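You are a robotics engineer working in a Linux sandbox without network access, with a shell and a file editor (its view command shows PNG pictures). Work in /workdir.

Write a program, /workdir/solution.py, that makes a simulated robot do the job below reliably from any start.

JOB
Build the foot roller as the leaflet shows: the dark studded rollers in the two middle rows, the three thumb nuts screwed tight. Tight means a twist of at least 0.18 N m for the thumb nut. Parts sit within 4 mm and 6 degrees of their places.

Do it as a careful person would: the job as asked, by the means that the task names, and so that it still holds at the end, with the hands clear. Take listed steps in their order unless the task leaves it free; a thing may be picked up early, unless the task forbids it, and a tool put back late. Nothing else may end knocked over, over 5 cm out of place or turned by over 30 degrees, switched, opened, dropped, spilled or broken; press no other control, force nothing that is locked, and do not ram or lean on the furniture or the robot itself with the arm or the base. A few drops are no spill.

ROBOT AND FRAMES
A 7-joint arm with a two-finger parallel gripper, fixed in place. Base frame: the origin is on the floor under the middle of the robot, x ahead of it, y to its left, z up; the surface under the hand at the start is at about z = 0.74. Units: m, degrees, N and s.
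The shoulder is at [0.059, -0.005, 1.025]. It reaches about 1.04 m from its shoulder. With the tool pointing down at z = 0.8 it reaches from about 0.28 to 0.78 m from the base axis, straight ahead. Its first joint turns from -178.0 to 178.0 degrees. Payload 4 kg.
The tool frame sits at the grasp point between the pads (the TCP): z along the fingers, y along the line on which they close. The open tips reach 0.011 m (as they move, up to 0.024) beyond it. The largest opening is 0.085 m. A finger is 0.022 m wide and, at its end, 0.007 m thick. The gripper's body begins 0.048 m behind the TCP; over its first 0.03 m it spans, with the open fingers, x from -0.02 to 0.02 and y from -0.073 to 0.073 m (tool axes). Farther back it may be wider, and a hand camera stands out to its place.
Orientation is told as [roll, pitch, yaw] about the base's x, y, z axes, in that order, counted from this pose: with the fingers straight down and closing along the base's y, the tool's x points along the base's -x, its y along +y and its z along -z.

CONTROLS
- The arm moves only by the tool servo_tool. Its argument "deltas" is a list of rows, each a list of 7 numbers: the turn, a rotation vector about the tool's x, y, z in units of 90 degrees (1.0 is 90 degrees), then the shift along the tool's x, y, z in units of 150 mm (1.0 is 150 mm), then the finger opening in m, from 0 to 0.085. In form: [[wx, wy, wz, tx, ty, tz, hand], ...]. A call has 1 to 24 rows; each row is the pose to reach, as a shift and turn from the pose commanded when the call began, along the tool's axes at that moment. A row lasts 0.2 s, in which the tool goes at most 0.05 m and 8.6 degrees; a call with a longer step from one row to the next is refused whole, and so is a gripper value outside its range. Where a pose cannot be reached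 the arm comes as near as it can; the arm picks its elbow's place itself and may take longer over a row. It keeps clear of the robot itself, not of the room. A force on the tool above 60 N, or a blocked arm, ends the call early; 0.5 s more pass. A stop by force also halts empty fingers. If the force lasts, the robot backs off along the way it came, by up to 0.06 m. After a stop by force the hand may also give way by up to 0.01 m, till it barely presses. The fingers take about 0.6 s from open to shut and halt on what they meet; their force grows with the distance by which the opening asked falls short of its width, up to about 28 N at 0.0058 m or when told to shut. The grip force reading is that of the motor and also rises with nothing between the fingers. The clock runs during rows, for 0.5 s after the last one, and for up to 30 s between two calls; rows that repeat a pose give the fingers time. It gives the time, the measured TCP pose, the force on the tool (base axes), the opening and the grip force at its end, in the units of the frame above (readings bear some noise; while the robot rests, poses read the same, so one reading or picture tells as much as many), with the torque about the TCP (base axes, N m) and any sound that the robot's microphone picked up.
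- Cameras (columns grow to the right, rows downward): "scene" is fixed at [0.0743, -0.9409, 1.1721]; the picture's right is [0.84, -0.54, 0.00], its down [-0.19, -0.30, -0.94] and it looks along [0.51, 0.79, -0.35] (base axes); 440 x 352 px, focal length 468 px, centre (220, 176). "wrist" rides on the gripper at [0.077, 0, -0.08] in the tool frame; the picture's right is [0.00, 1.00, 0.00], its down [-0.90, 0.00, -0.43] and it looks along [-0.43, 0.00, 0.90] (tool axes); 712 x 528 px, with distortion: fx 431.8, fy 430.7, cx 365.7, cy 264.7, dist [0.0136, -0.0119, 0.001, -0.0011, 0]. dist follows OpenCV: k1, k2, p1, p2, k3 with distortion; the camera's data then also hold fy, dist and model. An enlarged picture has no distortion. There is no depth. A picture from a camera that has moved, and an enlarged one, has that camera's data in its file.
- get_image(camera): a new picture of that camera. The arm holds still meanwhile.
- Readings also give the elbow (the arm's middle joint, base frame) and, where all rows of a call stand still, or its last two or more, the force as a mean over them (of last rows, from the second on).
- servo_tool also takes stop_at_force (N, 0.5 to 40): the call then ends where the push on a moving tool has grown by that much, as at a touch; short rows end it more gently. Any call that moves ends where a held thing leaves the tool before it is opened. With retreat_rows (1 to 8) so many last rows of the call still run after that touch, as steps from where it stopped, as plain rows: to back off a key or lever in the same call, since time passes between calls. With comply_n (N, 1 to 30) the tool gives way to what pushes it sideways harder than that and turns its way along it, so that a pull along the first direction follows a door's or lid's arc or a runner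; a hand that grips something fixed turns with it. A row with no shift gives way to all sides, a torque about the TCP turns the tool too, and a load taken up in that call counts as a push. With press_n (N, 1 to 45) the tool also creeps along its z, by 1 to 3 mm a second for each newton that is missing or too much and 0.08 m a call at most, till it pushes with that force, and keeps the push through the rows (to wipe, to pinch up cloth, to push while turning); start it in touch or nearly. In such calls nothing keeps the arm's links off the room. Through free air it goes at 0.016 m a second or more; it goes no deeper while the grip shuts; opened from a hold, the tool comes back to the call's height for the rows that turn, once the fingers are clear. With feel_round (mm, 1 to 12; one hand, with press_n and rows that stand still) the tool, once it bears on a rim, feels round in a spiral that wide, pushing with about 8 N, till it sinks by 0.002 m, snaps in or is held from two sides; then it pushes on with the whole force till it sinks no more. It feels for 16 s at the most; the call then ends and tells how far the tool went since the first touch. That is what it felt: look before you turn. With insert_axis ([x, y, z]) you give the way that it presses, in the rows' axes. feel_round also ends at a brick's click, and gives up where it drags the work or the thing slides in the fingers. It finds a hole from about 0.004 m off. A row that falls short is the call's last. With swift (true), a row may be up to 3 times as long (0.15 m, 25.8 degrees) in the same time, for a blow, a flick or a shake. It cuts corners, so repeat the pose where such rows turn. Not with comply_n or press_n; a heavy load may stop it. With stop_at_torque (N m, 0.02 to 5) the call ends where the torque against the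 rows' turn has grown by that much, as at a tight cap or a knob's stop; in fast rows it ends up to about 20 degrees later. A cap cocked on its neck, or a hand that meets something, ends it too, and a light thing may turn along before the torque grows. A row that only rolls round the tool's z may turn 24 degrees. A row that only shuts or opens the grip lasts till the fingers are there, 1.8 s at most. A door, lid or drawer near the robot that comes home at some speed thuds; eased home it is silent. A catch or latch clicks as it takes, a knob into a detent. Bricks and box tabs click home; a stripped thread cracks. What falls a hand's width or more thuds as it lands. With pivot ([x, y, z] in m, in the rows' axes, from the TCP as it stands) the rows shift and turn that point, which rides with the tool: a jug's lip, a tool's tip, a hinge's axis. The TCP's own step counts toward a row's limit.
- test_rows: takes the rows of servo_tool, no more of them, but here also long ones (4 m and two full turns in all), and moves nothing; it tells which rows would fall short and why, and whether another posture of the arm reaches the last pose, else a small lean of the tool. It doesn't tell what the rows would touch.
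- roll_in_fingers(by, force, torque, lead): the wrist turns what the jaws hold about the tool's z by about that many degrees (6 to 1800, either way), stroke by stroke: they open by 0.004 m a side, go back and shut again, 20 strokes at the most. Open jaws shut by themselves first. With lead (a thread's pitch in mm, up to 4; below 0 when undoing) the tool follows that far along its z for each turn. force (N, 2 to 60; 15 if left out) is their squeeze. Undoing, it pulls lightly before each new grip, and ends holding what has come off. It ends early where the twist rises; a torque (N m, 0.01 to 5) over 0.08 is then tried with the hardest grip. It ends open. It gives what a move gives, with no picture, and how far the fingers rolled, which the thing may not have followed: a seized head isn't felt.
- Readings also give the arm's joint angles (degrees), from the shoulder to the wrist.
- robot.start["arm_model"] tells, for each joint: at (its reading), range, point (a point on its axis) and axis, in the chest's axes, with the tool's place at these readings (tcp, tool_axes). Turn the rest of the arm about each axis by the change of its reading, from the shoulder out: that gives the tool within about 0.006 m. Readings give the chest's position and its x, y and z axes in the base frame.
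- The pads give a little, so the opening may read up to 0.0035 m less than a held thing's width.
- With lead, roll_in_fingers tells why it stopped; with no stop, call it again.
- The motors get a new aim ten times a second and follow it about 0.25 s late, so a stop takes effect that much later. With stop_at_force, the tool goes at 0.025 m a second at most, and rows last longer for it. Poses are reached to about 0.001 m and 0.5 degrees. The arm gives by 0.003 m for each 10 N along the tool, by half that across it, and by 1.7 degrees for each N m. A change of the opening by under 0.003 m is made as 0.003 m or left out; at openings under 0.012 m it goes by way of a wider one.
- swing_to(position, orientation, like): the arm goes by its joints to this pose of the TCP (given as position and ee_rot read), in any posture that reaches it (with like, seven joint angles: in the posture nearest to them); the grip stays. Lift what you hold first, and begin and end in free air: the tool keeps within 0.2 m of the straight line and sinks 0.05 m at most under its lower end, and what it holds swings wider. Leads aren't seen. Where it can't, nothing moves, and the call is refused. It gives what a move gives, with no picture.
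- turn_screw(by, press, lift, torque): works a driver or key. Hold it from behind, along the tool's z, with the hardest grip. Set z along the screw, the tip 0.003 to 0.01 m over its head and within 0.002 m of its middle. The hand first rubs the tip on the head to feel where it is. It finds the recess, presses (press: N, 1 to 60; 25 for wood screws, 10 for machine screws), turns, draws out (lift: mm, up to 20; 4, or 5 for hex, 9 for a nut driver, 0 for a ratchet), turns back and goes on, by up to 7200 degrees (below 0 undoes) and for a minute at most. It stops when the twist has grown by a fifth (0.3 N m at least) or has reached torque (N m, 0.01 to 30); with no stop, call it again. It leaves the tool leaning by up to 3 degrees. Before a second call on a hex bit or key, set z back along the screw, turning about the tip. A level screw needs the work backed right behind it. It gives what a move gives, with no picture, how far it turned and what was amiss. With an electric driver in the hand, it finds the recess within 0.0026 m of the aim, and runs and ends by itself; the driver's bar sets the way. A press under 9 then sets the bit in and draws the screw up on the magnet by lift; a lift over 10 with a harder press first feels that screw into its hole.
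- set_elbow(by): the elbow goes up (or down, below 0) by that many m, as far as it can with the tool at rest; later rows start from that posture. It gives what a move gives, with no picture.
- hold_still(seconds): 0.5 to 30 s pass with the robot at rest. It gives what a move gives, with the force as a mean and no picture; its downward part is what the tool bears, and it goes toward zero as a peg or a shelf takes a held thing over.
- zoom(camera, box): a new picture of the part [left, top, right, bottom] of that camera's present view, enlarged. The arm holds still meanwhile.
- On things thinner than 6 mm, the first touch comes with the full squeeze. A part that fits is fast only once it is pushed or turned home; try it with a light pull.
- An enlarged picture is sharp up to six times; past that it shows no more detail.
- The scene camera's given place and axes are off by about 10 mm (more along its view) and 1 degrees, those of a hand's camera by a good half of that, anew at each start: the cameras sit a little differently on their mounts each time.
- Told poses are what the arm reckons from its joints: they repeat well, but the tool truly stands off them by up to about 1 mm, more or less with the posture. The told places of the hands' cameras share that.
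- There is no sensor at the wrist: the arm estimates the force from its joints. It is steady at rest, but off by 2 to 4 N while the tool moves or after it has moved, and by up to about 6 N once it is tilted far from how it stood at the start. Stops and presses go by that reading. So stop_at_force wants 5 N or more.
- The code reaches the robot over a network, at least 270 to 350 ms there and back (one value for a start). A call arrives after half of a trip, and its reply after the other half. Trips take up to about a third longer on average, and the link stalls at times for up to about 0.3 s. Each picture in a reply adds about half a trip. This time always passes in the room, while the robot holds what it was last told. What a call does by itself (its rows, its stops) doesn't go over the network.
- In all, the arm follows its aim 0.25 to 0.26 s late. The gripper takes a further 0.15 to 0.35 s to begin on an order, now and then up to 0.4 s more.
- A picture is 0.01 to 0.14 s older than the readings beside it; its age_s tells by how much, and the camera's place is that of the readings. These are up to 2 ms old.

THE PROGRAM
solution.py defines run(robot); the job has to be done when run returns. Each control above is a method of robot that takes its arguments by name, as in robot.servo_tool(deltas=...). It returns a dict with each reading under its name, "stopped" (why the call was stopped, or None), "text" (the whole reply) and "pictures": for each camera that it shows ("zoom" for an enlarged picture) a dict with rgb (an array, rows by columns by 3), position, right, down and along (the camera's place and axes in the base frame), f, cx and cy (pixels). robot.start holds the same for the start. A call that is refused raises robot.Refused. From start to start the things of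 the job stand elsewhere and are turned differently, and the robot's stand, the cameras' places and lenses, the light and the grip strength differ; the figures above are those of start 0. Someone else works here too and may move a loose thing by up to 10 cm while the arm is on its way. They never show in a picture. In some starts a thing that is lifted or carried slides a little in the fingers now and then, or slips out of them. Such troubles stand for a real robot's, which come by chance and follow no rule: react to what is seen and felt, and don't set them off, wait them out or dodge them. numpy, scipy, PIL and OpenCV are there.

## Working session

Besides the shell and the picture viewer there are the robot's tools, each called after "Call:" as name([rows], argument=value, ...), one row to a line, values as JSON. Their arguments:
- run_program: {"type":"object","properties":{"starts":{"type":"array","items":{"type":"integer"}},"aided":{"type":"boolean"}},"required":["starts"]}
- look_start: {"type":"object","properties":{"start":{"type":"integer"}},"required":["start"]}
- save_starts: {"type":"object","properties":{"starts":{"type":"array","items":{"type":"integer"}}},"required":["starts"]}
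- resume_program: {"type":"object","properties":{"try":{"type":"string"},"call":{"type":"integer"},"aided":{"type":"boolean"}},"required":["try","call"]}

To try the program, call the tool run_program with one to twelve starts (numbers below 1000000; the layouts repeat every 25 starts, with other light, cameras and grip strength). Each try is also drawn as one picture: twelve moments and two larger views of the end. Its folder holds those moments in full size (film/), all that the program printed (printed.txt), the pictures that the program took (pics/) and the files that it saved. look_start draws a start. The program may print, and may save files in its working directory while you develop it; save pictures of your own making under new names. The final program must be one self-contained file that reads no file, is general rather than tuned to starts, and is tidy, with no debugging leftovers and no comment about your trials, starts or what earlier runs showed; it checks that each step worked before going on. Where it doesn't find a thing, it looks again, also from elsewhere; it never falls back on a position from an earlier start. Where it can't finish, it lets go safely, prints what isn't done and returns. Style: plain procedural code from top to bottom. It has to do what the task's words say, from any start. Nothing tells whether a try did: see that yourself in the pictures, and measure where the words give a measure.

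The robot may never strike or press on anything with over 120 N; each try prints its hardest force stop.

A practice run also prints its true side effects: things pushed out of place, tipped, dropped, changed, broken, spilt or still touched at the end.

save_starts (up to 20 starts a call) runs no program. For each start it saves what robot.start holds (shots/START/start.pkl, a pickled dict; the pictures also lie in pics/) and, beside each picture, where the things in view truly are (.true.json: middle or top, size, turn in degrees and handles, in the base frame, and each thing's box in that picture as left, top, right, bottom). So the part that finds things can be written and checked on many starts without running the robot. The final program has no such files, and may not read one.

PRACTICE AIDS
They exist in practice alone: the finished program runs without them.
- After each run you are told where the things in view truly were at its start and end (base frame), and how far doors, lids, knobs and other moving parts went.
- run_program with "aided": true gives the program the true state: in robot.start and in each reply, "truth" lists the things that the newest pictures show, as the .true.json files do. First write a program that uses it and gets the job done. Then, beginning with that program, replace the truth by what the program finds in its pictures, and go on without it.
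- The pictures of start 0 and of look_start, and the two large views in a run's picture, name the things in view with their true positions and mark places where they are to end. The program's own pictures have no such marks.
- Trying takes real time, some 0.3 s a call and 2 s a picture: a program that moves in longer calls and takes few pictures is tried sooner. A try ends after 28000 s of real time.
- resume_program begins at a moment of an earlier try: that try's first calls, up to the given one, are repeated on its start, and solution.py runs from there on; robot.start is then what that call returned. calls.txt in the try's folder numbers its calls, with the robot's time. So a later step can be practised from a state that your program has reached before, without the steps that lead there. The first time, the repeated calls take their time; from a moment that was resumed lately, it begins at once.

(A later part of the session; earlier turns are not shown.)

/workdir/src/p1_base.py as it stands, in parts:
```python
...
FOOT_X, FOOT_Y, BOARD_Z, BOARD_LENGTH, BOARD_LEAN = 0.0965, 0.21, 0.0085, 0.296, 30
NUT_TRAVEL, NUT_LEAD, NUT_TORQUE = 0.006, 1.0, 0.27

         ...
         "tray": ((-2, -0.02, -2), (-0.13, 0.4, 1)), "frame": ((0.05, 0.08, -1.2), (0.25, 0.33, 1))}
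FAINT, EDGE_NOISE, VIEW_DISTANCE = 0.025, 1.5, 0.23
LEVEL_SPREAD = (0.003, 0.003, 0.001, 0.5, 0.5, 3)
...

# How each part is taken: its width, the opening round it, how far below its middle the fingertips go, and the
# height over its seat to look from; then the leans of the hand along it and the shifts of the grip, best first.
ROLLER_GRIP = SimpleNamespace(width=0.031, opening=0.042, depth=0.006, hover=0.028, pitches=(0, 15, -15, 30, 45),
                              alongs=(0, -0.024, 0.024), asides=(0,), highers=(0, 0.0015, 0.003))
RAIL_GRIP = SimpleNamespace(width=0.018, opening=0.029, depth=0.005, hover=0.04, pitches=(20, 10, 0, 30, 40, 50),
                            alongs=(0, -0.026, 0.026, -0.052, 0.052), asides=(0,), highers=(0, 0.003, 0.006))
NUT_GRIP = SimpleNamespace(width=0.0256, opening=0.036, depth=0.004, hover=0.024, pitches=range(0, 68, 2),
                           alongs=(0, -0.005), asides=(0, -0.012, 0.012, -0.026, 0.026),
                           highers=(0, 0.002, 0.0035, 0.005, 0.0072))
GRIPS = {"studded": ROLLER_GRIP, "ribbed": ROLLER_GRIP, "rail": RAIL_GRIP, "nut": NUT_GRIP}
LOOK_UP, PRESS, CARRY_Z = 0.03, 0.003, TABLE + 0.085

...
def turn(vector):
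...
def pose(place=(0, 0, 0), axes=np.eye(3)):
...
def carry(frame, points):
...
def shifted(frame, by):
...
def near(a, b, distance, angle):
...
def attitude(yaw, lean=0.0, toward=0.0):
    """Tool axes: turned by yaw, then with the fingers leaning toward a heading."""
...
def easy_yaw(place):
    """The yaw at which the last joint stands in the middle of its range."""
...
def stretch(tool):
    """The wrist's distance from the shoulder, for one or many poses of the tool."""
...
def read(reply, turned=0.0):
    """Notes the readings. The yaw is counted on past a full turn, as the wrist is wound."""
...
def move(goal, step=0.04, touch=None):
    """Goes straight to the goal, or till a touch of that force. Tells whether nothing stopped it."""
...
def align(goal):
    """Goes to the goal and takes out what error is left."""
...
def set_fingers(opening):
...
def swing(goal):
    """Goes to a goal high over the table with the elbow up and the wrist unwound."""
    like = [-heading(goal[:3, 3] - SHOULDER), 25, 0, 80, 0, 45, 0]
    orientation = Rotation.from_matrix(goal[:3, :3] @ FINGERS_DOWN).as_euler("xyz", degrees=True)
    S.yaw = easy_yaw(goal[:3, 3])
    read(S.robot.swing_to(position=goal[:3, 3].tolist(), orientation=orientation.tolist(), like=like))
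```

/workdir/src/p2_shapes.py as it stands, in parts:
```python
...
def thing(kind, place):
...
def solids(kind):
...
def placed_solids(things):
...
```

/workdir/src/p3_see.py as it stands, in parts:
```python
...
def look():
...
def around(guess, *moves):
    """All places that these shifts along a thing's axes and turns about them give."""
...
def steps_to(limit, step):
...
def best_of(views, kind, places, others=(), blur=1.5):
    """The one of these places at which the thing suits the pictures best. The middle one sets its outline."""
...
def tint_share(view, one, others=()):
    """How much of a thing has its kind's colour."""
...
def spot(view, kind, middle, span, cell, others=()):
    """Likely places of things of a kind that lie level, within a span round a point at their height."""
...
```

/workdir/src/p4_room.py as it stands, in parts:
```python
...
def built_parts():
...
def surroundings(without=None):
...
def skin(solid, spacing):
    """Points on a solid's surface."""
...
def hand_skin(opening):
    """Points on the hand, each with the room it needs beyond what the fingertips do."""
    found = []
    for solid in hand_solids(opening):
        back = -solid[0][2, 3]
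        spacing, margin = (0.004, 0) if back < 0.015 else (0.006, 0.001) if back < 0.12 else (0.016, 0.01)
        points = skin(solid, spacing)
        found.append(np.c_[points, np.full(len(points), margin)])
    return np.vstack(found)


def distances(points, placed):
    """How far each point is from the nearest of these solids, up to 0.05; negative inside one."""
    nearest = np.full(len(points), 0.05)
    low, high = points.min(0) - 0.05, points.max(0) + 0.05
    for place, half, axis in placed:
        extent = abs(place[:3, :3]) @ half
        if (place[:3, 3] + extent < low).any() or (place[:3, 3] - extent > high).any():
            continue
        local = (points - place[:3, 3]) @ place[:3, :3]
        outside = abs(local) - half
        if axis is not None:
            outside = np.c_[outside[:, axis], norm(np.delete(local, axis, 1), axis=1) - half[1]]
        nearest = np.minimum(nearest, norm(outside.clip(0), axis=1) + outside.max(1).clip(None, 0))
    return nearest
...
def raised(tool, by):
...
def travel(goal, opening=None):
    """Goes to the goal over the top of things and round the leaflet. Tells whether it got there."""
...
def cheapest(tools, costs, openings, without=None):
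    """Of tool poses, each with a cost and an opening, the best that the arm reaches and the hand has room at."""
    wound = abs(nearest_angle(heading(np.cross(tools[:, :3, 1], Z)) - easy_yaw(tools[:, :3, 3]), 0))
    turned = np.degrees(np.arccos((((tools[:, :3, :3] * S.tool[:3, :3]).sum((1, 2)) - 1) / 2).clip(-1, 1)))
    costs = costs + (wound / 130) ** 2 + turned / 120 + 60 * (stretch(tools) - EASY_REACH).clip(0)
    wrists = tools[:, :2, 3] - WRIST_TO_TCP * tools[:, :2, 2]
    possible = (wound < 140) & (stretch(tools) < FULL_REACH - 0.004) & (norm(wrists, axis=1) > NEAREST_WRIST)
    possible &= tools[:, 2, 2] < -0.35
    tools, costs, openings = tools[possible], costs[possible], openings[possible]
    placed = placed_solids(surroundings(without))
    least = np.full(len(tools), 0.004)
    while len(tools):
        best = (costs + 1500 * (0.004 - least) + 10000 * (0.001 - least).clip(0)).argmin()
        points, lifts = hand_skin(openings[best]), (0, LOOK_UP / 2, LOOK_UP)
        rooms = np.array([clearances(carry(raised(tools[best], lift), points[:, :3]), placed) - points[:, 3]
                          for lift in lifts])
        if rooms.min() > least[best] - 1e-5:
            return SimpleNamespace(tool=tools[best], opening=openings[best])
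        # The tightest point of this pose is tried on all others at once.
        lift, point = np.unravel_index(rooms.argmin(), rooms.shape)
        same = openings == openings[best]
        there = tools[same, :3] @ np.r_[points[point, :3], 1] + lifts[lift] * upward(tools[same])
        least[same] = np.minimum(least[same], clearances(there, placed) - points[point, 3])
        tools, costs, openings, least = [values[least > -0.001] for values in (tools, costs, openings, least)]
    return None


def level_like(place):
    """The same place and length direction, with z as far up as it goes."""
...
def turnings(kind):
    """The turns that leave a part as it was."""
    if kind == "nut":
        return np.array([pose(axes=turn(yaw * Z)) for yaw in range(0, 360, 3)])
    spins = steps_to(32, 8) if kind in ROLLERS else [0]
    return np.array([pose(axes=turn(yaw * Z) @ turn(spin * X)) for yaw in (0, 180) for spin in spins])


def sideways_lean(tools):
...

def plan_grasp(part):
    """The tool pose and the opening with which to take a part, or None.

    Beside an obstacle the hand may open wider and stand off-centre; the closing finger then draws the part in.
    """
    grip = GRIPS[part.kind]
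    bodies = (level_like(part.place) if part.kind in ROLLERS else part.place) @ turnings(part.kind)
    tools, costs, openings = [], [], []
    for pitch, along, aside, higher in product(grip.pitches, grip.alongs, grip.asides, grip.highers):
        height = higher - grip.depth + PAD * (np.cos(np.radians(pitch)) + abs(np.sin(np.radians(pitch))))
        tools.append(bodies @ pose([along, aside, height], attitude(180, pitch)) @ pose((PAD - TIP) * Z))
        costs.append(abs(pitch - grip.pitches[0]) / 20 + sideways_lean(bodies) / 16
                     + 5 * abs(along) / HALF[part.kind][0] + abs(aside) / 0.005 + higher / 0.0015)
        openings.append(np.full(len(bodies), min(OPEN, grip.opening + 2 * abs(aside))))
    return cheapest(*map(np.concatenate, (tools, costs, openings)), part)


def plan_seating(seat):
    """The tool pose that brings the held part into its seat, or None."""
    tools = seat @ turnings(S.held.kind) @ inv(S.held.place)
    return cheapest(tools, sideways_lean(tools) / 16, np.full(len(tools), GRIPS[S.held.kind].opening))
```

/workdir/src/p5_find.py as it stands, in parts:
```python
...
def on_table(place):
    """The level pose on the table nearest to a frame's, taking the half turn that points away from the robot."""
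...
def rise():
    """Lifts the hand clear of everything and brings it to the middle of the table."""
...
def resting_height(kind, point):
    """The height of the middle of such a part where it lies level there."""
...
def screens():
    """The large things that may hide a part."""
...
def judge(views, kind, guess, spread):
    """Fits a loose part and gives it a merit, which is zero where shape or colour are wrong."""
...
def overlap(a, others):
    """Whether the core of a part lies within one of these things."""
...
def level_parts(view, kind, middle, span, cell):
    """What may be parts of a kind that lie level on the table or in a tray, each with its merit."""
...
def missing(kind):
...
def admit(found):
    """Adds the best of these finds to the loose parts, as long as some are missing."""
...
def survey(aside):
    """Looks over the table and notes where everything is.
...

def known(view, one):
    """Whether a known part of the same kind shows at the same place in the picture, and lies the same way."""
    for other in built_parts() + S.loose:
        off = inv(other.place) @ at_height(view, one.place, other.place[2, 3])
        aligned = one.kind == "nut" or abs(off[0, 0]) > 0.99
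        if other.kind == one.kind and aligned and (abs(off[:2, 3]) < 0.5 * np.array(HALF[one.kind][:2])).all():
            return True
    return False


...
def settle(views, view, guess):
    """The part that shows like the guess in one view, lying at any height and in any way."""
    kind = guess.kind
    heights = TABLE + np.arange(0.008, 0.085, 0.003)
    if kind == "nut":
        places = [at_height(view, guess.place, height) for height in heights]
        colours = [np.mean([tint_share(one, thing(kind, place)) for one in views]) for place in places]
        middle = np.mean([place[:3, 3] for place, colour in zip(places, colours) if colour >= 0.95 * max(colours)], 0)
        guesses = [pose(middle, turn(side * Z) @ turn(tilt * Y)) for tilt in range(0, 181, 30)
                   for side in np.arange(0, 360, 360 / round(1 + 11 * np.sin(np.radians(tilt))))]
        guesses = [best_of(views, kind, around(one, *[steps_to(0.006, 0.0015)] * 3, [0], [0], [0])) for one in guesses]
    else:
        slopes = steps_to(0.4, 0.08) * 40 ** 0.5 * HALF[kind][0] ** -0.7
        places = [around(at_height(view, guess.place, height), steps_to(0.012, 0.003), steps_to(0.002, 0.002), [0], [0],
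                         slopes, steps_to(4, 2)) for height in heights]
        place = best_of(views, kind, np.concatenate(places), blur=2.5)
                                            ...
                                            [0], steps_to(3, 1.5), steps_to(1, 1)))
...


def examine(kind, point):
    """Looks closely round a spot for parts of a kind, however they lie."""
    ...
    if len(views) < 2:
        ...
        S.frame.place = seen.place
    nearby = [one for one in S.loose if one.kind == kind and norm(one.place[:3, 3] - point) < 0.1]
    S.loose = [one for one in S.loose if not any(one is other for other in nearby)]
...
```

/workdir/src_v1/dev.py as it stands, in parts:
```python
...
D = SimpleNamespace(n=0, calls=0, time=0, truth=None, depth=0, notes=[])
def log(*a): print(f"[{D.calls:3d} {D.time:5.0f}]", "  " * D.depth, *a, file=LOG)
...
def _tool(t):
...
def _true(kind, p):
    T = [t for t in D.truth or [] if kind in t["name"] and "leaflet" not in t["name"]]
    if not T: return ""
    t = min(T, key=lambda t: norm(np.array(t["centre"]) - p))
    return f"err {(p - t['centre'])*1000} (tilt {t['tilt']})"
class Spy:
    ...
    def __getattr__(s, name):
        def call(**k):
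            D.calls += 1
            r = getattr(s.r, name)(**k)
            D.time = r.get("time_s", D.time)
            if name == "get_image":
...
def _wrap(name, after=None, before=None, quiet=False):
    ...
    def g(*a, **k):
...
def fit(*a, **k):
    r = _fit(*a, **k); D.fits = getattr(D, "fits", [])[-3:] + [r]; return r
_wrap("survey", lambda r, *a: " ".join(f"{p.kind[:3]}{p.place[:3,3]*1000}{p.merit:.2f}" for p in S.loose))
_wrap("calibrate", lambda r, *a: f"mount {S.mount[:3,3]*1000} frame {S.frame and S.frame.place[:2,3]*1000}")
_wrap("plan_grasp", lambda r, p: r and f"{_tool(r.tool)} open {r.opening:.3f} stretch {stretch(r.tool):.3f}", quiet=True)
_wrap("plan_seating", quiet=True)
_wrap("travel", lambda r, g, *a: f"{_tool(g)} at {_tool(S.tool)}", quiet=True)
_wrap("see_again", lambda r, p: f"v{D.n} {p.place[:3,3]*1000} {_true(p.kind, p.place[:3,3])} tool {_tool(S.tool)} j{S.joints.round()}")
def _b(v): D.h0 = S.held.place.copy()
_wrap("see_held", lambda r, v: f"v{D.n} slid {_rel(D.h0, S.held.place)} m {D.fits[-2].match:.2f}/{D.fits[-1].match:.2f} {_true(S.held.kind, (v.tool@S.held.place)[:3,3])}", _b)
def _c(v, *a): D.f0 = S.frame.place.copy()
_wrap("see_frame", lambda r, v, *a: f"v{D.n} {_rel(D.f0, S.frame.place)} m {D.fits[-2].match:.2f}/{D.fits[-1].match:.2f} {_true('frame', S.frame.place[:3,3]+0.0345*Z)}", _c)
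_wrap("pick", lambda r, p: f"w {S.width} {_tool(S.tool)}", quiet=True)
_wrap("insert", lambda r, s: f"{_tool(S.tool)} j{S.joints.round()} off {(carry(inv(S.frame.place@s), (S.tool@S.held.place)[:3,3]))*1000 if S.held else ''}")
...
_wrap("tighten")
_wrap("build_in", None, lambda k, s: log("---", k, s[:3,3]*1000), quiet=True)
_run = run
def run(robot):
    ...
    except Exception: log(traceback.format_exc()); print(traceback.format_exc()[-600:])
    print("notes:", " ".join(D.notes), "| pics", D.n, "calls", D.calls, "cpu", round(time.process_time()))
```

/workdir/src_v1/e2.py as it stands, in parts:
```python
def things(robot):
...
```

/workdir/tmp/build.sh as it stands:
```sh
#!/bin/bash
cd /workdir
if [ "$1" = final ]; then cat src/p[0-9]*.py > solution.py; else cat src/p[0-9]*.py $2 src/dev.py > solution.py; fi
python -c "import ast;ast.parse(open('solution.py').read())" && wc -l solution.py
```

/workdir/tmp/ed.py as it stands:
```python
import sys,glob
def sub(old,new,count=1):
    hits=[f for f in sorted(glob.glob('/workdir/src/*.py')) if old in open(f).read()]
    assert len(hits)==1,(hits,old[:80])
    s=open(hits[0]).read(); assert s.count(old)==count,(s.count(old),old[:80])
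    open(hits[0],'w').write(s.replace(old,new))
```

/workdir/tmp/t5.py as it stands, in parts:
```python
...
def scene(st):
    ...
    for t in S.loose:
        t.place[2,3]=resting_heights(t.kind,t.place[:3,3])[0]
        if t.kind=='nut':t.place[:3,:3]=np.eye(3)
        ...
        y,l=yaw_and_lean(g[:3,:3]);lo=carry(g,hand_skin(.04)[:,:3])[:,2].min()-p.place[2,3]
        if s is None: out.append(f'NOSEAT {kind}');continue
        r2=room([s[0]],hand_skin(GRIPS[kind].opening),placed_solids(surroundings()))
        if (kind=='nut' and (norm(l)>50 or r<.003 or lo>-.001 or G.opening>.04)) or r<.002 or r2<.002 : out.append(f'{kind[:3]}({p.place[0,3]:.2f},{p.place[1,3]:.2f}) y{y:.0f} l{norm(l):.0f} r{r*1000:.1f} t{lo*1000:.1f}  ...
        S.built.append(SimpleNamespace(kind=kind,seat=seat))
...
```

```bash
cd /workdir; cat > tmp/e.py <<'E'
exec(open('/workdir/tmp/ed.py').read())
# ---- grips
sub('''ROLLER_GRIP = SimpleNamespace(width=0.031, opening=0.042, depth=0.006, hover=0.028, pitches=(0, 15, -15, 30, 45),
                              alongs=(0, -0.024, 0.024), asides=(0,), highers=(0, 0.0015, 0.003))
RAIL_GRIP = SimpleNamespace(width=0.018, opening=0.029, depth=0.005, hover=0.04, pitches=(20, 10, 0, 30, 40, 50),
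                            alongs=(0, -0.026, 0.026, -0.052, 0.052), asides=(0,), highers=(0, 0.003, 0.006))
NUT_GRIP = SimpleNamespace(width=0.0256, opening=0.036, depth=0.004, hover=0.024, pitches=range(0, 68, 2),
                           alongs=(0, -0.005), asides=(0, -0.012, 0.012, -0.026, 0.026),
                           highers=(0, 0.002, 0.0035, 0.005, 0.0072))
''','''ROLLER_GRIP = SimpleNamespace(opening=0.042, depth=0.006, hover=0.028, pitches=(0, 15, -15, 30, -30, 45),
                              alongs=(0, -0.012, 0.012, -0.024, 0.024, -0.036, 0.036), asides=(0, -0.003, 0.003),
                              highers=(0, 0.0015, 0.003, 0.0045))
RAIL_GRIP = SimpleNamespace(opening=0.029, depth=0.005, hover=0.04, pitches=(20, 10, 0, 30, 40, 50),
                            alongs=(0, -0.026, 0.026, -0.052, 0.052, -0.075, 0.075), asides=(0, -0.003, 0.003),
                            highers=(0, 0.003, 0.006, 0.009))
NUT_GRIP = SimpleNamespace(opening=0.036, depth=0.004, hover=0.024, pitches=range(0, 68, 2),
                           alongs=(0, -0.005), asides=(0, -0.012, 0.012, -0.026, 0.026),
                           highers=(0, 0.002, 0.0035, 0.005, 0.0072))
''')
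sub('''# How each part is taken: its width, the opening round it, how far below its middle the fingertips go, and the
# height over its seat to look from; then the leans of the hand along it and the shifts of the grip, best first.''',
'''# How each part is taken: the opening round it, how far below its middle the fingertips go, and the height over
# its seat to look from; then the leans of the hand along it and the shifts of the grip, best first.''')
sub('''NUT_TRAVEL, NUT_LEAD, NUT_TORQUE = 0.006, 1.0, 0.27''','''NUT_TRAVEL, NUT_LEAD, SNUG_TORQUE, TIGHT_TORQUES = 0.006, 1.0, 0.15, (0.27, 0.23, 0.21)''')
sub('''LOOK_UP, PRESS, CARRY_Z = 0.03, 0.003, TABLE + 0.085''','''LOOK_UP, PRESS, CARRY_Z, FIRM_HIGHER, ATTEMPTS = 0.03, 0.003, TABLE + 0.085, 0.006, 9''')
sub('''    S.yaw = easy_yaw(goal[:3, 3])
    read(S.robot.swing_to(position=goal[:3, 3].tolist(), orientation=orientation.tolist(), like=like))
''','''    try:
        reply = S.robot.swing_to(position=goal[:3, 3].tolist(), orientation=orientation.tolist(), like=like)
    except S.robot.Refused:
        move(goal)
    else:
        read(reply, easy_yaw(goal[:3, 3]) - S.yaw)

''')
# ---- planning
sub('''    tools, costs, openings = tools[possible], costs[possible], openings[possible]
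''','''    tools, costs, openings, numbers = tools[possible], costs[possible], openings[possible], np.flatnonzero(possible)
''')
sub('''            return SimpleNamespace(tool=tools[best], opening=openings[best])''','''            return SimpleNamespace(tool=tools[best], opening=openings[best], number=numbers[best])''')
sub('''        tools, costs, openings, least = [values[least > -0.001] for values in (tools, costs, openings, least)]''',
'''        tools, costs, openings, numbers, least = [values[least > -0.001]
                                                  for values in (tools, costs, openings, numbers, least)]''')
sub('''    spins = steps_to(32, 8) if kind in ROLLERS else [0]''','''    spins = steps_to(48, 8) if kind in ROLLERS else [0]''')
s=open('/workdir/src/p4_room.py').read()
a=s.index('def plan_grasp(part):'); b=s.index('def plan_seating(seat):')
s=s[:a]+'''def ways_to_hold(part):
    """The frames in which to grip a part, best first, each with the best lean of the hand along it.

    Only the first leads to its seat; the others serve to get it out of where it lies and to turn it over.
    """
    if part.kind in ROLLERS:
        return [(level_like(part.place), 0)]
    if part.kind == "rail":
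        return [(part.place @ pose(axes=turn(roll * X)), RAIL_GRIP.pitches[0]) for roll in (0, 90, -90)]
    return [(part.place, 0), (part.place @ pose(axes=turn(180 * X)), 45), (pose(part.place[:3, 3]), 0)]


def plan_grasp(part):
    """The tool pose and the opening with which to take a part, and whether that grip is firm; or None.

    Beside an obstacle the hand may open wider and stand off-centre; the closing finger then draws the part in.
    """
    grip = GRIPS[part.kind]
    choices = list(product(grip.pitches, grip.alongs, grip.asides, grip.highers))
    for rank, (body, best_pitch) in enumerate(ways_to_hold(part)):
        bodies = body @ turnings(part.kind)
        tools, costs, openings = [], [], []
        for pitch, along, aside, higher in choices:
            height = higher - grip.depth + PAD * (np.cos(np.radians(pitch)) + abs(np.sin(np.radians(pitch))))
            tools.append(bodies @ pose([along, aside, height], attitude(180, pitch)) @ pose((PAD - TIP) * Z))
            lean = np.degrees(np.arccos(-tools[-1][:, 2, 2].clip(-1, 1)))
            costs.append(abs(pitch - best_pitch) / 20 + (lean - abs(pitch)).clip(0) / 15 + sideways_lean(bodies) / 16
                         + 5 * abs(along) / HALF[part.kind][0] + abs(aside) / 0.005 + higher / 0.0015)
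            openings.append(np.full(len(bodies), min(OPEN, grip.opening + 2 * abs(aside) * (part.kind == "nut"))))
        plan = cheapest(*map(np.concatenate, (tools, costs, openings)), part)
        if plan:
            plan.firm = rank == 0 and choices[plan.number // len(bodies)][3] <= FIRM_HIGHER
            return plan
    return None


'''+s[b:]
open('/workdir/src/p4_room.py','w').write(s)
# ---- finding
sub('''        slopes = steps_to(0.4, 0.08) * 40 ** 0.5 * HALF[kind][0] ** -0.7
''','''        slopes = steps_to(12, 2) if kind == "rail" else steps_to(25, 5)
''')
s=open('/workdir/src/p5_find.py').read()
a=s.index('    nearby = [one for one in S.loose')
s=s[:a]+'''    found = []
    for view, height in product(views, (-0.015, 0.015)):
        guesses = [thing(kind, place) for place in spot(view, kind, point + height * Z, 0.17, 0.0015, screens()[:1])]
        for guess in [one for one in guesses if not known(view, one, [one for one in found if one.merit > SURE])][:2]:
            found += settle(views, view, guess)
    admit(found)


def take_stock(kind, point, aside):
    """Finds out anew where things are. Parts of this kind that have moved are looked at closely, first near a point."""
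    before = S.loose
    unclear = survey(aside) or []
    moved = [one for one in S.loose if one.kind == kind and all(gap(one.place, old.place)[0] > 0.004 for old in before)]
    S.loose = [one for one in S.loose if not any(one is other for other in moved)]
    tried = []
    for suspect in [point] + [one.place[:3, 3] for one in moved + unclear if one.kind == kind]:
        if missing(kind) and len(tried) < 4 and all(norm((suspect - other)[:2]) > 0.05 for other in tried):
            examine(kind, suspect)
            tried.append(suspect)
    admit(moved)

'''
s=s.replace('''def known(view, one):
    """Whether a known part of the same kind shows at the same place in the picture, and lies the same way."""
    for other in built_parts() + S.loose:''','''def known(view, one, more=()):
    """Whether a known part of the same kind shows at the same place in the picture, and lies the same way."""
    for other in built_parts() + S.loose + list(more):''')
open('/workdir/src/p5_find.py','w').write(s)
sub('''FAINT, EDGE_NOISE, VIEW_DISTANCE = 0.025, 1.5, 0.23''','''FAINT, EDGE_NOISE, SURE, VIEW_DISTANCE = 0.025, 1.5, 0.45, 0.23''')
E
python tmp/e.py
cat > src/p6_steps.py <<'E'

# ---------------------------------------------------------------- the steps

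def holding():
    return S.held is not None and S.width > 0.012


def in_fingers(kind, place):
    """A part in the tool frame once the jaws have centred and squared it."""
    x, z = place[:3, 0] * (1, 0, 1), place[:3, 2] * (1, 0, 1)
    if kind == "nut":
        x, z = (np.cross(-Y, z), z) if S.width > 0.021 else (X, Y * np.sign(place[1, 2]))
    elif kind == "rail" and abs(place[1, 2]) > 0.7:
        z = Y
    else:
        z = np.cross(x, Y) * -np.sign(x[0])
    x, z = x / norm(x), z / norm(z)
    return thing(kind, pose(place[:3, 3] * (1, 0, 1), np.c_[x, np.cross(z, x), z]))


def straighten():
    """Brings the arm back to its usual posture if it has drifted from it."""
    if abs(S.joints[2]) > 40 or abs(S.joints[4]) > 60 or S.joints[5] < 0:
        rise()


def see_again(part):
    """Finds a loose part again from close by; it may have been moved."""
    view = look()
    kind, point = part.kind, part.place[:3, 3]
    level = abs(point[2] - resting_height(kind, point)) < 0.002 and part.place[2, 2] > 0.99
    same = judge([view], kind, part.place, LEVEL_SPREAD if level else np.divide(FREE_SPREAD[kind], 3))
    found = level_parts(view, kind, np.r_[point[:2], resting_height(kind, point)], 0.2, 0.001) if level else []
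    others = [one for one in built_parts() + S.loose if one is not part] + [S.frame]
    best = max([same] + [one for one in found if not overlap(one, others)], key=lambda one: one.merit)
    if best.merit > 0:
        unmoved = gap(same.place, part.place)[0] < 0.004 and same.merit > 0.8 * best.merit
        part.place = (same if unmoved else best).place
    return best.merit > 0


def reach_for(part, grasp):
    """Brings the open fingers round a loose part. Gives the grasp as it was last planned, or None."""
    for _ in range(4):
        if not (travel(raised(grasp.tool, LOOK_UP), grasp.opening) and see_again(part)):
            return None
        grasp = plan_grasp(part)
        if grasp is None:
            return None
        if near(raised(grasp.tool, LOOK_UP), S.tool, 0.006, 8) and grasp.opening == S.opening:
            align(raised(grasp.tool, LOOK_UP))
            move(grasp.tool, step=0.005, touch=7)
            if gap(S.tool, grasp.tool)[0] < 0.004 and align(grasp.tool):
                return grasp
            move(raised(S.tool, LOOK_UP))
            return None
    return None


def pick(part, grasp):
    """Takes a loose part. Tells whether the fingers hold it firmly enough to build it in."""
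    grasp = reach_for(part, grasp)
    S.loose = [one for one in S.loose if one is not part]
    if grasp is None:
        return False
    set_fingers(0)
    S.held = in_fingers(part.kind, inv(S.tool) @ part.place)
    lift = max(LOOK_UP, GRIPS[part.kind].hover)
    return holding() and move(shifted(S.tool, lift * Z), step=0.015) and holding() and grasp.firm


def release():
    """Opens the fingers a little and draws them up."""
    opening = GRIPS[S.held.kind].opening
    S.held = None
    set_fingers(opening)
    move(raised(S.tool, LOOK_UP), step=0.01)


def see_held(view):
    """Finds where the part now sits in the fingers; it may have slid."""
    kind, guess = S.held.kind, view.tool @ S.held.place
    seen = fit([view], kind, guess, (0.001, 0.0006, 0.0005, 0.3, 0.7, 0.3))
    places = around(guess, steps_to(0.02, 0.001), [0], steps_to(0.012, 0.002), [0], steps_to(24, 3), [0])
    slid = fit([view], kind, best_of([view], kind, places), (0.003, 0.0006, 0.003, 0.3, 3, 0.3))
    if slid.match > seen.match + 0.04:
        seen = slid
    if seen.match > 0.25:
        S.held.place = inv(view.tool) @ seen.place
    return seen.match > 0.25


def see_frame(view, *others):
    """Finds the frame, with what is built into it, as it shows from here behind these things."""
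    spread = (0.002, 0.002, 0.0006, 0.15, 0.15, 0.7)
    guess = on_table(S.frame.place)
    seen = fit([view], "frame", guess, spread, others)
    places = around(guess, *[steps_to(0.012, 0.001)] * 2, [0], [0], [0], steps_to(3, 1))
    pushed = fit([view], "frame", best_of([view], "frame", places, others), spread, others)
    if pushed.match > seen.match + 0.04:
        seen = pushed
    if seen.match > 0.3:
        S.frame.place = seen.place
    return seen.match > 0.3


def insert(seat):
    """Sets the held part into its seat. Tells whether it went all the way down."""
    hover = GRIPS[S.held.kind].hover * Z
    plan = plan_seating(S.frame.place @ seat)
    for _ in range(5):
        if plan is None or not travel(shifted(plan.tool, hover)) or not holding():
            return False
        view = look()
        if not (holding() and see_held(view) and see_frame(view, thing(S.held.kind, S.tool @ S.held.place))):
            return False
        plan = plan_seating(S.frame.place @ seat)
        if plan is None or not near(shifted(plan.tool, hover), S.tool, 0.005, 4):
            continue
        align(shifted(plan.tool, hover))
        if holding():
            move(shifted(plan.tool, -0.001 * Z), step=0.004, touch=6)
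        if not holding():
            return False
        move(shifted(S.tool, -PRESS * Z), step=0.002)
        proud = S.tool[2, 3] - plan.tool[2, 3]
        move(shifted(S.tool, PRESS / 2 * Z))
        if proud < 0.002:
            return holding()
        move(shifted(S.tool, hover - proud * Z), step=0.01)
    return False


def lies_in(part, seat, slack=0.0):
    """Whether a part lies in that seat, or no more than the slack above it."""
    off = inv(S.frame.place @ seat) @ part.place
    upright = off[2, 2] if part.kind == "nut" else abs(off[0, 0])
    unrolled = part.kind != "rail" or abs(off[2, 2]) > 0.95
    return abs(off[:2, 3]).max() < 0.0035 and -0.0035 < off[2, 3] < 0.0035 + slack and upright > 0.996 and unrolled


def sits_right(kind, seat):
    """Looks whether a part that has been let go lies in its seat."""
    view = look()
    see_frame(view, thing(kind, S.frame.place @ seat))
    seen = fit([view], kind, S.frame.place @ seat, (0.002, 0.002, 0.002, 2, 2, 2), [S.frame], reaches=(10, 6, 4, 3, 2))
    return seen.match > 0.25 and tint_share(view, seen) > 0.6 and lies_in(seen, seat)


def twist(point, by, torque):
    """Turns the nut with the tool at that point. Tells whether the twist rose to that torque."""
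    if not align(pose(point, attitude(S.yaw))):
        return False
    reply = S.robot.roll_in_fingers(by=by, force=15, torque=torque, lead=NUT_LEAD)
    read(reply, reply["joint angles"][-1] - S.joints[-1])
    S.opening = round(S.width, 3)
    return "torque asked" in (reply["stopped"] or "")


def tighten(seat):
    """Screws the nut that sits on a stud down till it is tight. Tells whether it is."""
    straighten()
    point = carry(S.frame.place @ seat, (TIP - 0.002) * Z)
    grip = pose(point, attitude(easy_yaw(point)))
    if not (travel(raised(grip, LOOK_UP), NUT_GRIP.opening) and see_frame(look())):
        return False
    grip[:3, 3] = point = carry(S.frame.place @ seat, (TIP - 0.002) * Z)
    align(raised(grip, LOOK_UP))
    move(grip, step=0.005, touch=7)
    tight = (near(S.tool, grip, 0.004, 3) and any(twist(point, 720, SNUG_TORQUE) for _ in range(5))
             and any(twist(point, 45, torque) for torque in TIGHT_TORQUES))
    set_fingers(max(S.opening, NUT_GRIP.opening))
    move(raised(S.tool, LOOK_UP), step=0.01)
    return tight


def rests(kind):
    """The ways in which a part may be set down, best first: each with the height of its middle."""
    ways = [pose(HALF[kind][2] * Z, turn(yaw * Z)) for yaw in (90, 45, 135)]
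    if kind == "nut":
        ways += [pose(KNURL * Z, turn(yaw * Z) @ turn(90 * Y)) for yaw in (90, -90, 0, 180)]
    if kind == "rail":
        ways += [pose(0.0134 * Z, turn(90 * Z) @ turn(roll * X)) for roll in (52, -52)]
    return ways


def put_aside():
    """Sets what the fingers hold down on a free spot of the table and lets go."""
    if holding():
        placed = placed_solids(surroundings())
        spots = [np.array([x, y, TABLE]) for x in (0.43, 0.39) for y in steps_to(0.45, 0.05)]
        spots.sort(key=lambda point: norm(point - S.tool[:3, 3]))
        for way, point in product(rests(S.held.kind), spots):
            rest = shifted(way, point)
            free = distances(carry(rest, skin(solids(S.held.kind)[0], 0.01)), placed).min() > 0.03
            plan = plan_seating(rest) if free else None
            if plan and travel(shifted(plan.tool, LOOK_UP / 2 * Z)):
                move(shifted(plan.tool, -0.012 * Z), step=0.004, touch=6)
                break
            if not holding():
                break
    if S.held:
        release()


def build_in(steps):
    """Does one of these steps, which all take the same kind of part. Gives the step that is done, or None."""
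    kind = steps[0].kind
    slack = NUT_TRAVEL * (kind == "nut")
    parts = [one for one in S.loose if one.kind == kind]
    part, step = next(((part, step) for part, step in product(parts, steps) if lies_in(part, step.seat, slack)),
                      (None, steps[0]))
    if part:
        S.loose = [one for one in S.loose if one is not part]
    else:
        # What lies on top of something goes first, then what is nearest.
        parts.sort(key=lambda one: (one.place[2, 3] < resting_height(kind, one.place[:3, 3]) + 0.004,
                                    gap(one.place, S.frame.place @ step.seat)[0]))
        straighten()
        part, grasp = next(((part, grasp) for part in parts if (grasp := plan_grasp(part))), (None, None))
        if not (part and pick(part, grasp) and insert(shifted(step.seat, slack * Z))):
            return None
        release()
        if kind != "nut":
            return step if sits_right(kind, step.seat) else None
    return step if kind != "nut" or tighten(step.seat) and sits_right(kind, step.seat) else None


def run(robot):
    S.robot, S.opening, S.held, S.frame = robot, OPEN, None, None
    S.fixtures, S.loose, S.built = [], [], []
    S.yaw = easy_yaw(np.array(robot.start["position"])) + robot.start["joint angles"][-1]
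    read(robot.start)
    camera = robot.start["pictures"]["wrist"]
    S.mount = inv(S.tool) @ pose(camera["position"], np.c_[camera["right"], camera["down"], camera["along"]])
    S.doubt = 0.006

    steps = [SimpleNamespace(kind=kind, seat=pose(place, turn(yaw * Z))) for kind, place, yaw in STEPS]
    failures = 0 if any(survey(aside) is not None for aside in ASIDES) else ATTEMPTS
    while steps and failures < ATTEMPTS:
        done = build_in([step for step in steps if step.kind == steps[0].kind])
        if done:
            S.built.append(done)
            steps, failures = [step for step in steps if step is not done], 0
        else:
            put_aside()
            take_stock(steps[0].kind, S.tool[:3, 3], ASIDES[failures % len(ASIDES)])
            failures += 1
    rise()
    print("Not done: " + ", ".join(step.kind for step in steps) if steps else "The foot roller is built.")
E
python - <<'E'
s=open('/workdir/src/dev.py').read()
s=s.replace('''_wrap("plan_grasp", lambda r, p: r and f"{_tool(r.tool)} open {r.opening:.3f} stretch {stretch(r.tool):.3f}", quiet=True)''',
'''_wrap("plan_grasp", lambda r, p: r and f"{_tool(r.tool)} open {r.opening:.3f} stretch {stretch(r.tool):.3f}", quiet=True)
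def _desc(p):
    ax = p.place[:3, 2 if p.kind == "nut" else 0]
    return f"{p.kind[:3]}{p.place[:3,3]*1000} ax{(ax*100).round()} zz{p.place[2,2]:.2f} m{p.match:.2f}/{p.merit:.2f} {_true(p.kind, p.place[:3,3])}"
def _e(*a): D.l0 = list(S.loose)
_wrap("examine", lambda r, k, p: f"v{D.n} at {p[:2]*1000} -> " + " | ".join(_desc(q) for q in S.loose if not any(q is o for o in D.l0)), _e)
_wrap("take_stock", lambda r, k, *a: f"missing {[missing(k) for k in GRIPS]}")
_wrap("put_aside", lambda r: _tool(S.tool))''')
s=s.replace('''_wrap("survey", lambda r, *a: " ".join(f"{p.kind[:3]}{p.place[:3,3]*1000}{p.merit:.2f}" for p in S.loose))''',
'''_wrap("survey", lambda r, *a: f"v{D.n} missing {[missing(k) for k in GRIPS]} least merit {min([p.merit for p in S.loose], default=0):.2f}")''')
s=s.replace('''_wrap("pick", lambda r, p: f"w {S.width} {_tool(S.tool)}", quiet=True)''','''_wrap("pick", lambda r, p, g: f"w {S.width} {_tool(S.tool)} firm {g.firm}", quiet=True)''')
s=s.replace('''_wrap("build_in", None, lambda k, s: log("---", k, s[:3,3]*1000), quiet=True)''','''_wrap("build_in", None, lambda s: log("---", s[0].kind, s[0].seat[:3,3]*1000), quiet=True)''')
s=s.replace('''" ".join(D.notes)''','''" ".join(D.notes)[:300]''')
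s=s.replace('''            r = getattr(s.r, name)(**k)
''','''            r = globals()["stress"](s.r, k) if name == "servo_tool" and "stress" in globals() else getattr(s.r, name)(**k)
''')
s=s.replace('''    if not T: return ""
''','''    if not T: return ""
''').replace('''(tilt {t['tilt']})''','''(tilt {t['tilt']} yaw {t['yaw']})''')
open('/workdir/src/dev.py','w').write(s)
E
cat > src/stress.py <<'E'

# ---- dev only: lets go of the carried part somewhere along its way, to practise the recovery
STRESS = SimpleNamespace(rng=None, held=None, left=0, count={}, p=0.75, most=2)
def stress(robot, k):
    rows = np.array(k["deltas"])
    T = STRESS
    if T.rng is None: T.rng = np.random.default_rng(int(robot.start["pictures"]["wrist"]["rgb"].sum()) + 1)
    if not holding() or rows[0, 6] > 0: return robot.servo_tool(**k)
    if T.held is not S.held:
        T.held, n = S.held, len(S.built)
        T.count[n] = T.count.get(n, 0) + 1
        far = norm((S.tool[:3, 3] - S.frame.place[:3, 3])[:2])
        T.left = T.rng.uniform(0.04, 0.12 + far) if T.count[n] <= T.most and T.rng.random() < (T.p if T.count[n] == 1 else 0.3) else 9
    lengths = np.cumsum(norm(np.diff(np.vstack([np.zeros(3), rows[:, 3:6] * 0.15]), axis=0), axis=1))
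    if lengths[-1] < T.left or "stop_at_force" in k and k["stop_at_force"] < 8:
        T.left -= lengths[-1]
        return robot.servo_tool(**k)
    i = int(np.searchsorted(lengths, T.left))
    rows = rows[:i + 4]
    rows[max(0, i - 1):, 6] = S.width + 0.008
    T.left = 9
    robot.servo_tool(deltas=rows.tolist())
    r = dict(robot.servo_tool(deltas=[[0, 0, 0, 0, 0, 0, S.width + 0.008]] * 2))
    r["gripper_width"], r["stopped"] = 0.0, "stopped STRESS drop"
    return r
E
sed -i 's/resting_heights(t.kind,t.place\[:3,3\])\[0\]/resting_height(t.kind,t.place[:3,3])/; s/o{G.opening:.2f}/o{G.opening:.2f} {G.firm}/' tmp/t5.py
tmp/build.sh && time python tmp/t5.py 0 3 13 16 20 23
```

```text
1420 solution.py
0 14 2 nut(0.72,-0.45) y162 l22 r3.5 t1.0 s0.689 o0.04 True|y161 r11.0
3 14 2 nut(0.90,-0.44) y153 l54 r4.5 t-4.0 s0.691 o0.04 True|y153 r7.4
13 14 2 nut(0.87,-0.46) y-177 l62 r-0.0 t3.2 s0.723 o0.06 False|y-177 r14.7
16 14 2 nut(0.67,-0.45) y114 l14 r3.5 t1.0 s0.690 o0.04 True|y115 r9.5; nut(0.75,-0.45) y117 l30 r4.0 t3.2 s0.690 o0.04 False|y118 r11.7
20 14 2 nut(0.70,-0.35) y177 l8 r3.5 t1.0 s0.690 o0.04 True|y178 r13.1; nut(0.77,-0.40) y159 l24 r3.5 t1.0 s0.690 o0.06 True|y160 r11.5
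23 14 2 NOSEAT rail; nut(0.88,-0.36) y-168 l58 r4.4 t-4.0 s0.702 o0.04 True|y-168 r9.1
real	0m12.524s
user	0m12.154s
sys	0m0.252s
```

```bash
cd /workdir; sed -i "s/out.append(f'NOSEAT {kind}');continue/out.append(f'NOSEAT {kind} {p.place[:3,3]} held {S.held.place[:3,3]} y{y:.0f} l{l} seat {(S.frame.place@seat)[:3,3]}');continue/" tmp/t5.py; time python tmp/t5.py 23 1 2 4 5 6 7 8 9 10 11 12 14 15 17 18 19 21 22 24 | cut -c1-260
```

```text
23 14 2 NOSEAT rail [ 0.49 -0.3   0.75] held [0.07 0.   0.05] y92 l[-19.99  -0.7    0.  ] seat [0.64 0.02 0.79]; nut(0.88,-0.36) y-168 l58 r4.4 t-4.0 s0.702 o0.04 True|y-168 r9.1
1 14 2 nut(0.76,-0.68) y138 l58 r4.5 t-4.0 s0.708 o0.04 True|y137 r4.5
2 14 2 
4 14 2 
5 14 2 
6 14 2 nut(0.57,-0.34) y117 l0 r3.5 t1.0 s0.617 o0.04 True|y119 r9.5
7 14 2 nut(0.69,-0.52) y153 l24 r3.5 t1.0 s0.689 o0.04 True|y152 r10.0; nut(0.76,-0.53) y153 l36 r3.5 t1.0 s0.690 o0.04 True|y152 r10.6
8 14 2 nut(0.73,-0.49) y150 l26 r3.5 t1.0 s0.687 o0.04 True|y150 r10.3
9 14 2 nut(0.85,-0.36) y-168 l54 r4.0 t-4.0 s0.682 o0.04 True|y-168 r9.5; nut(0.90,-0.42) y153 l50 r4.5 t-4.0 s0.691 o0.04 True|y153 r7.4
10 14 2 nut(0.52,-0.48) y129 l0 r3.5 t1.0 s0.670 o0.04 True|y129 r9.5
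11 14 2 nut(0.90,-0.36) y-165 l62 r4.5 t-4.0 s0.724 o0.04 True|y-167 r8.5
12 14 2 NOSEAT rail [ 0.55 -0.54  0.75] held [-0.03  0.    0.01] y173 l[ -2.44 -19.85   0.  ] seat [0.62 0.03 0.79]; nut(0.67,-0.45) y162 l14 r3.5 t1.0 s0.689 o0.04 True|y163 r11.0
14 14 2 nut(0.64,-0.60) y108 l32 r3.5 t1.0 s0.684 o0.04 True|y110 r9.5; nut(0.84,-0.52) y153 l52 r4.5 t-4.0 s0.690 o0.04 True|y152 r7.2
15 14 3 nut(0.83,-0.54) y147 l52 r4.5 t-4.0 s0.690 o0.04 True|y147 r6.8; nut(0.83,-0.39) y-159 l58 r2.9 t-4.0 s0.715 o0.04 True|y-159 r8.5
17 14 2 nut(0.62,-0.25) y180 l0 r3.5 t1.0 s0.620 o0.04 True|y180 r13.1
18 14 2 
19 14 2 nut(0.85,-0.56) y147 l58 r4.5 t-4.0 s0.703 o0.04 True|y148 r6.1
21 14 2 nut(0.86,-0.57) y144 l58 r4.5 t-4.0 s0.718 o0.04 True|y145 r5.7
22 14 2 nut(0.93,-0.37) y-177 l64 r4.5 t-4.0 s0.710 o0.04 True|y-178 r9.1
24 14 2 nut(0.76,-0.48) y162 l30 r3.5 t1.0 s0.690 o0.04 True|y162 r11.4; nut(0.89,-0.37) y-174 l58 r4.5 t-4.0 s0.691 o0.04 True|y-174 r9.9
real	0m38.558s
user	0m37.705s
sys	0m0.307s
```

```bash
cd /workdir; cat > tmp/e.py <<'E'
exec(open('/workdir/tmp/ed.py').read())
sub('''alongs=(0, -0.026, 0.026, -0.052, 0.052, -0.075, 0.075), asides''','''alongs=(0, -0.052, 0.052, -0.09, 0.09), asides''')
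E
python tmp/e.py; tmp/build.sh
```

```text
1420 solution.py
```

Call:
run_program(starts=[20,23], aided=true)

```text
start 20: the program ran to its end; ended at 2501 s after 975 calls; force stops 0; side effects: none; picture: runs/016_start20/film.png
truly, at the start (base frame, m): foot roller frame middle [0.643, -0.013, 0.774], turned -92.0 degrees; ribbed roller middle [0.562, 0.352, 0.762], turned -90.0 degrees; ribbed roller middle [0.624, 0.224, 0.762], turned -90.0 degrees; studded roller middle [0.562, 0.224, 0.762], turned -90.0 degrees; studded roller middle [0.687, 0.352, 0.762], turned -90.0 degrees; studded roller middle [0.686, 0.224, 0.762], turned -90.0 degrees; studded roller middle [0.748, 0.224, 0.762], turned -90.0 degrees; ribbed roller middle [0.624, 0.352, 0.762], turned -90.0 degrees; ribbed roller middle [0.749, 0.352, 0.762], turned -90.0 degrees; cover rail middle [0.655, -0.202, 0.762], turned -90.0 degrees; cover rail middle [0.655, -0.254, 0.762], turned -90.0 degrees; cover rail middle [0.655, -0.306, 0.762], turned -90.0 degrees; thumb nut middle [0.486, -0.053, 0.748], turned 97.0 degrees; thumb nut middle [0.697, -0.351, 0.754], turned -33.0 degrees; thumb nut middle [0.771, -0.401, 0.754], turned -81.0 degrees
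truly, at the end (base frame, m): foot roller frame middle [0.643, -0.013, 0.774], turned -92.0 degrees; ribbed roller middle [0.564, -0.07, 0.773], turned -92.0 degrees; ribbed roller middle [0.567, 0.049, 0.773], turned -92.0 degrees; studded roller middle [0.619, 0.047, 0.773], turned -92.0 degrees; studded roller middle [0.667, -0.073, 0.773], turned -92.0 degrees; studded roller middle [0.671, 0.046, 0.773], turned -92.0 degrees; studded roller middle [0.615, -0.071, 0.773], turned -91.0 degrees; ribbed roller middle [0.72, -0.075, 0.773], turned -92.0 degrees; ribbed roller middle [0.723, 0.043, 0.773], turned -92.0 degrees; cover rail middle [0.647, 0.106, 0.789], turned -92.0 degrees; cover rail middle [0.643, -0.013, 0.789], turned -92.0 degrees; cover rail middle [0.64, -0.131, 0.789], turned -92.0 degrees; thumb nut middle [0.647, 0.106, 0.807], turned 78.0 degrees; thumb nut middle [0.643, -0.013, 0.807], turned -52.0 degrees; thumb nut middle [0.639, -0.131, 0.807], turned -95.0 degrees; cover rail tray middle [0.659, -0.31, 0.748], turned -92.0 degrees
The foot roller is built.
notes: travel@122 insert@122 travel@302 insert@302 travel@393 insert@393 pick@688 pick@743 pick@798 pick@855 | pics 133 calls 975 cpu 241

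start 23: the program ran to its end; ended at 1936 s after 909 calls; force stops 0; side effects: none; picture: runs/016_start23/film.png
truly, at the start (base frame, m): foot roller frame middle [0.64, -0.1, 0.774], turned -90.0 degrees; ribbed roller middle [0.552, 0.254, 0.762], turned -90.0 degrees; ribbed roller middle [0.614, 0.126, 0.762], turned -90.0 degrees; studded roller middle [0.552, 0.126, 0.762], turned -90.0 degrees; studded roller middle [0.676, 0.254, 0.762], turned -90.0 degrees; studded roller middle [0.676, 0.126, 0.762], turned -90.0 degrees; studded roller middle [0.738, 0.126, 0.762], turned -90.0 degrees; ribbed roller middle [0.614, 0.254, 0.762], turned -90.0 degrees; ribbed roller middle [0.738, 0.254, 0.762], turned -90.0 degrees; cover rail middle [0.49, -0.302, 0.75], turned 2.0 degrees; cover rail middle [0.645, -0.352, 0.762], turned -90.0 degrees; cover rail middle [0.645, -0.404, 0.762], turned -90.0 degrees; thumb nut middle [0.462, -0.509, 0.748], turned 126.0 degrees; thumb nut middle [0.725, -0.565, 0.748], turned 112.0 degrees; thumb nut middle [0.881, -0.364, 0.748], turned 68.0 degrees
truly, at the end (base frame, m): foot roller frame middle [0.64, -0.1, 0.774], turned -90.0 degrees; ribbed roller middle [0.562, -0.16, 0.773], turned -90.0 degrees; ribbed roller middle [0.562, -0.042, 0.773], turned -90.0 degrees; studded roller middle [0.614, -0.16, 0.773], turned -90.0 degrees; studded roller middle [0.666, -0.16, 0.773], turned -90.0 degrees; studded roller middle [0.614, -0.042, 0.773], turned -90.0 degrees; studded roller middle [0.667, -0.041, 0.773], turned -90.0 degrees; ribbed roller middle [0.719, -0.16, 0.773], turned -90.0 degrees; ribbed roller middle [0.719, -0.042, 0.773], turned -90.0 degrees; cover rail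 middle [0.64, -0.219, 0.789], turned 90.0 degrees; cover rail middle [0.641, 0.018, 0.789], turned -90.0 degrees; cover rail middle [0.641, -0.101, 0.789], turned -90.0 degrees; thumb nut middle [0.462, -0.509, 0.748], turned 126.0 degrees; thumb nut middle [0.725, -0.565, 0.748], turned 112.0 degrees; thumb nut middle [0.932, -0.368, 0.748], turned 113.0 degrees; foot roller leaflet middle [0.877, -0.1, 0.873], turned -90.0 degrees
Not done: nut, nut, nut
notes: pick@279 pick@364 travel@516 insert@516 pick@561 pick@599 pick@649 pick@696 pick@743 pick@781 pick@831 pick@869 | pics 170 calls 909 cpu 337
```

```bash
cd /workdir; grep -n -v "see_frame\|see_held\|press\|sits_right True\|insert True\|roll:" runs/016_start20/log.txt | sed 's/  */ /g' | cut -d: -f2- | awk '/STOP|examine|survey|take_stock|False|None|put_aside|SOUND/' | cut -c1-200 | head -60
```

```text
[ 38 78] survey v11 missing [0, 0, 0, 0] least merit 0.34 cpu20
[ 67 152] STOP servo_tool in row 11: the force on the tool changed b [0.6188, 0.0474, 0.7924] [1.1, 0.2, 0.4] 0.0312
[122 243] STOP servo_tool in row 4: the held thing left the tool; th [0.7496, 0.221, 0.8523] [0.9, -0.3, -0.8] 0.0
[122 243] travel False [615. -75. 821.9] y-92 l15 at [749.6 221. 852.3] y-90 l14 
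[122 243] insert False [749.6 221. 852.3] y-90 l14 j[ 8. 70. -22. 25. 6. 82. 74.] off [ 300.1 -124.6 58.4] 
[122 243] build_in None 
[124 247] put_aside None [749.3 221. 881.8] y-90 l14 
[152 301] survey v25 missing [0, 0, 0, 0] least merit 0.31 cpu18
[162 334] examine None v28 at [749.3 221. ] -> stu[749.1 224.1 762.1] ax[ 0. 100. -0.] zz1.00 m0.52/0.47 err [0.1 0.1 0.1] (tilt 4 yaw -90.0) cpu30
[162 334] take_stock None missing [0, 0, 0, 0] cpu48
[302 610] STOP servo_tool in row 4: the held thing left the tool; th [0.5624, 0.3532, 0.8433] [-0.4, -0.2, 0.4] 0.0
[302 610] travel False [563.7 -69.9 819.1] y-92 l0 at [562.4 353.2 843.3] y-90 l0 
[302 610] insert False [562.4 353.2 843.3] y-90 l0 j[33. 52. -4. 64. 3. 65. 53.] off [422.9 15.3 51.5] 
[302 610] build_in None 
[304 614] put_aside None [562.4 353. 873.5] y-90 l0 
[332 669] survey v48 missing [0, 0, 0, 0] least merit 0.54 cpu16
[342 701] examine None v51 at [562.4 353. ] -> rib[561.9 351.9 762.2] ax[ 0. 100. 1.] zz1.00 m0.56/0.53 err [-0.1 -0.1 0.2] (tilt 0 yaw -90.0) cpu31
[342 701] take_stock None missing [0, 0, 0, 0] cpu46
[393 823] STOP servo_tool in row 6: the held thing left the tool; th [0.6445, 0.2656, 0.8592] [1.3, -0.6, -1.1] 0.0
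[393 823] travel False [719.2 -73.8 818.6] y-92 l0 at [644.5 265.6 859.2] y-90 l0 
[393 823] insert False [644.5 265.6 859.2] y-90 l0 j[21. 55. -9. 53. 7. 72. 62.] off [336.6 86.3 68.4] 
[393 823] build_in None 
[395 827] put_aside None [644.4 265.6 889.1] y-90 l0 
[423 880] survey v62 missing [0, 0, 0, 0] least merit 0.56 cpu16
[433 912] examine None v65 at [644.4 265.6] -> rib[657.8 291.7 762.2] ax[ 0. 100. 0.] zz1.00 m0.60/0.57 err [-0.2 -0.3 0.2] (tilt 61 yaw -90.0) cpu32
[433 912] take_stock None missing [0, 0, 0, 0] cpu48
[635 1482] STOP servo_tool in row 10: the force on the tool changed b [0.6418, -0.0125, 0.8395] [-2.3, 0.5, 0.3] 0.026
[688 1760] pick False w 0.0 [ 762.7 -409.4 789.2] y156 l24 firm True 
[688 1760] build_in None 
[690 1765] put_aside None [ 760.8 -410.2 812.6] y156 l24 
[719 1819] survey v93 missing [0, 0, 0, 0] least merit 0.80 
[728 1835] examine None v96 at [ 760.8 -410.2] -> nut[ 771.1 -410. 754.9] ax[ -2. 3. 100.] zz1.00 m0.70/0.70 err [0.1 0. 0.9] (tilt 0 yaw -80.0) cpu4
[728 1835] take_stock None missing [0, 0, 0, 0] cpu7
[743 1862] pick False w 0.0 [ 763.8 -415.5 789.2] y156 l26 firm True 
[743 1862] build_in None 
[745 1867] put_aside None [ 761.1 -417.9 813.3] y156 l26 
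[774 1921] survey v104 missing [0, 0, 0, 0] least merit 0.69 
[783 1938] examine None v107 at [ 761.1 -417.9] -> nut[ 770.1 -421.3 755. ] ax[ -1. 4. 100.] zz1.00 m0.68/0.68 err [ 0.1 -0.3 1. ] (tilt 0 yaw -77.0) cpu4
[783 1938] take_stock None missing [0, 0, 0, 0] cpu7
[798 1967] pick False w 0.0 [ 764.7 -420.4 789.1] y-176 l31 firm False 
[798 1967] build_in None 
[800 1971] put_aside None [ 762.6 -421. 814.3] y-176 l31 
[829 2025] survey v115 missing [0, 0, 0, 0] least merit 0.73 
[839 2043] examine None v118 at [ 762.6 -421. ] -> nut[ 773.5 -428.3 755. ] ax[ -1. 4. 100.] zz1.00 m0.69/0.69 err [ 0.5 -0.3 1. ] (tilt 0 yaw -77.0) cpu4
[839 2043] take_stock None missing [0, 0, 0, 0] cpu7
[855 2073] pick False w 0.0244 [ 765.9 -426.6 815.2] y-178 l31 firm False 
[855 2073] build_in None 
[859 2086] STOP servo_tool in row 7: the force on the tool changed by [0.4226, -0.4505, 0.7796] [-1.0, 1.4, -0.9] 0.0244
[861 2090] put_aside None [ 422.5 -449.4 809.5] y177 l30 
[890 2141] survey v126 missing [0, 0, 0, 0] least merit 0.67 
[899 2159] examine None v129 at [ 422.5 -449.4] -> nut[ 430. -450. 748.3] ax[ 0. 2. 100.] zz1.00 m0.68/0.67 err [-0. 0. 0.3] (tilt 0 yaw -81.0) cpu5
[899 2159] take_stock None missing [0, 0, 0, 0] cpu8
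[928 2225] STOP servo_tool in row 10: the force on the tool changed b [0.6395, -0.1321, 0.8338] [0.3, -1.0, 2.1] 0.0255
```

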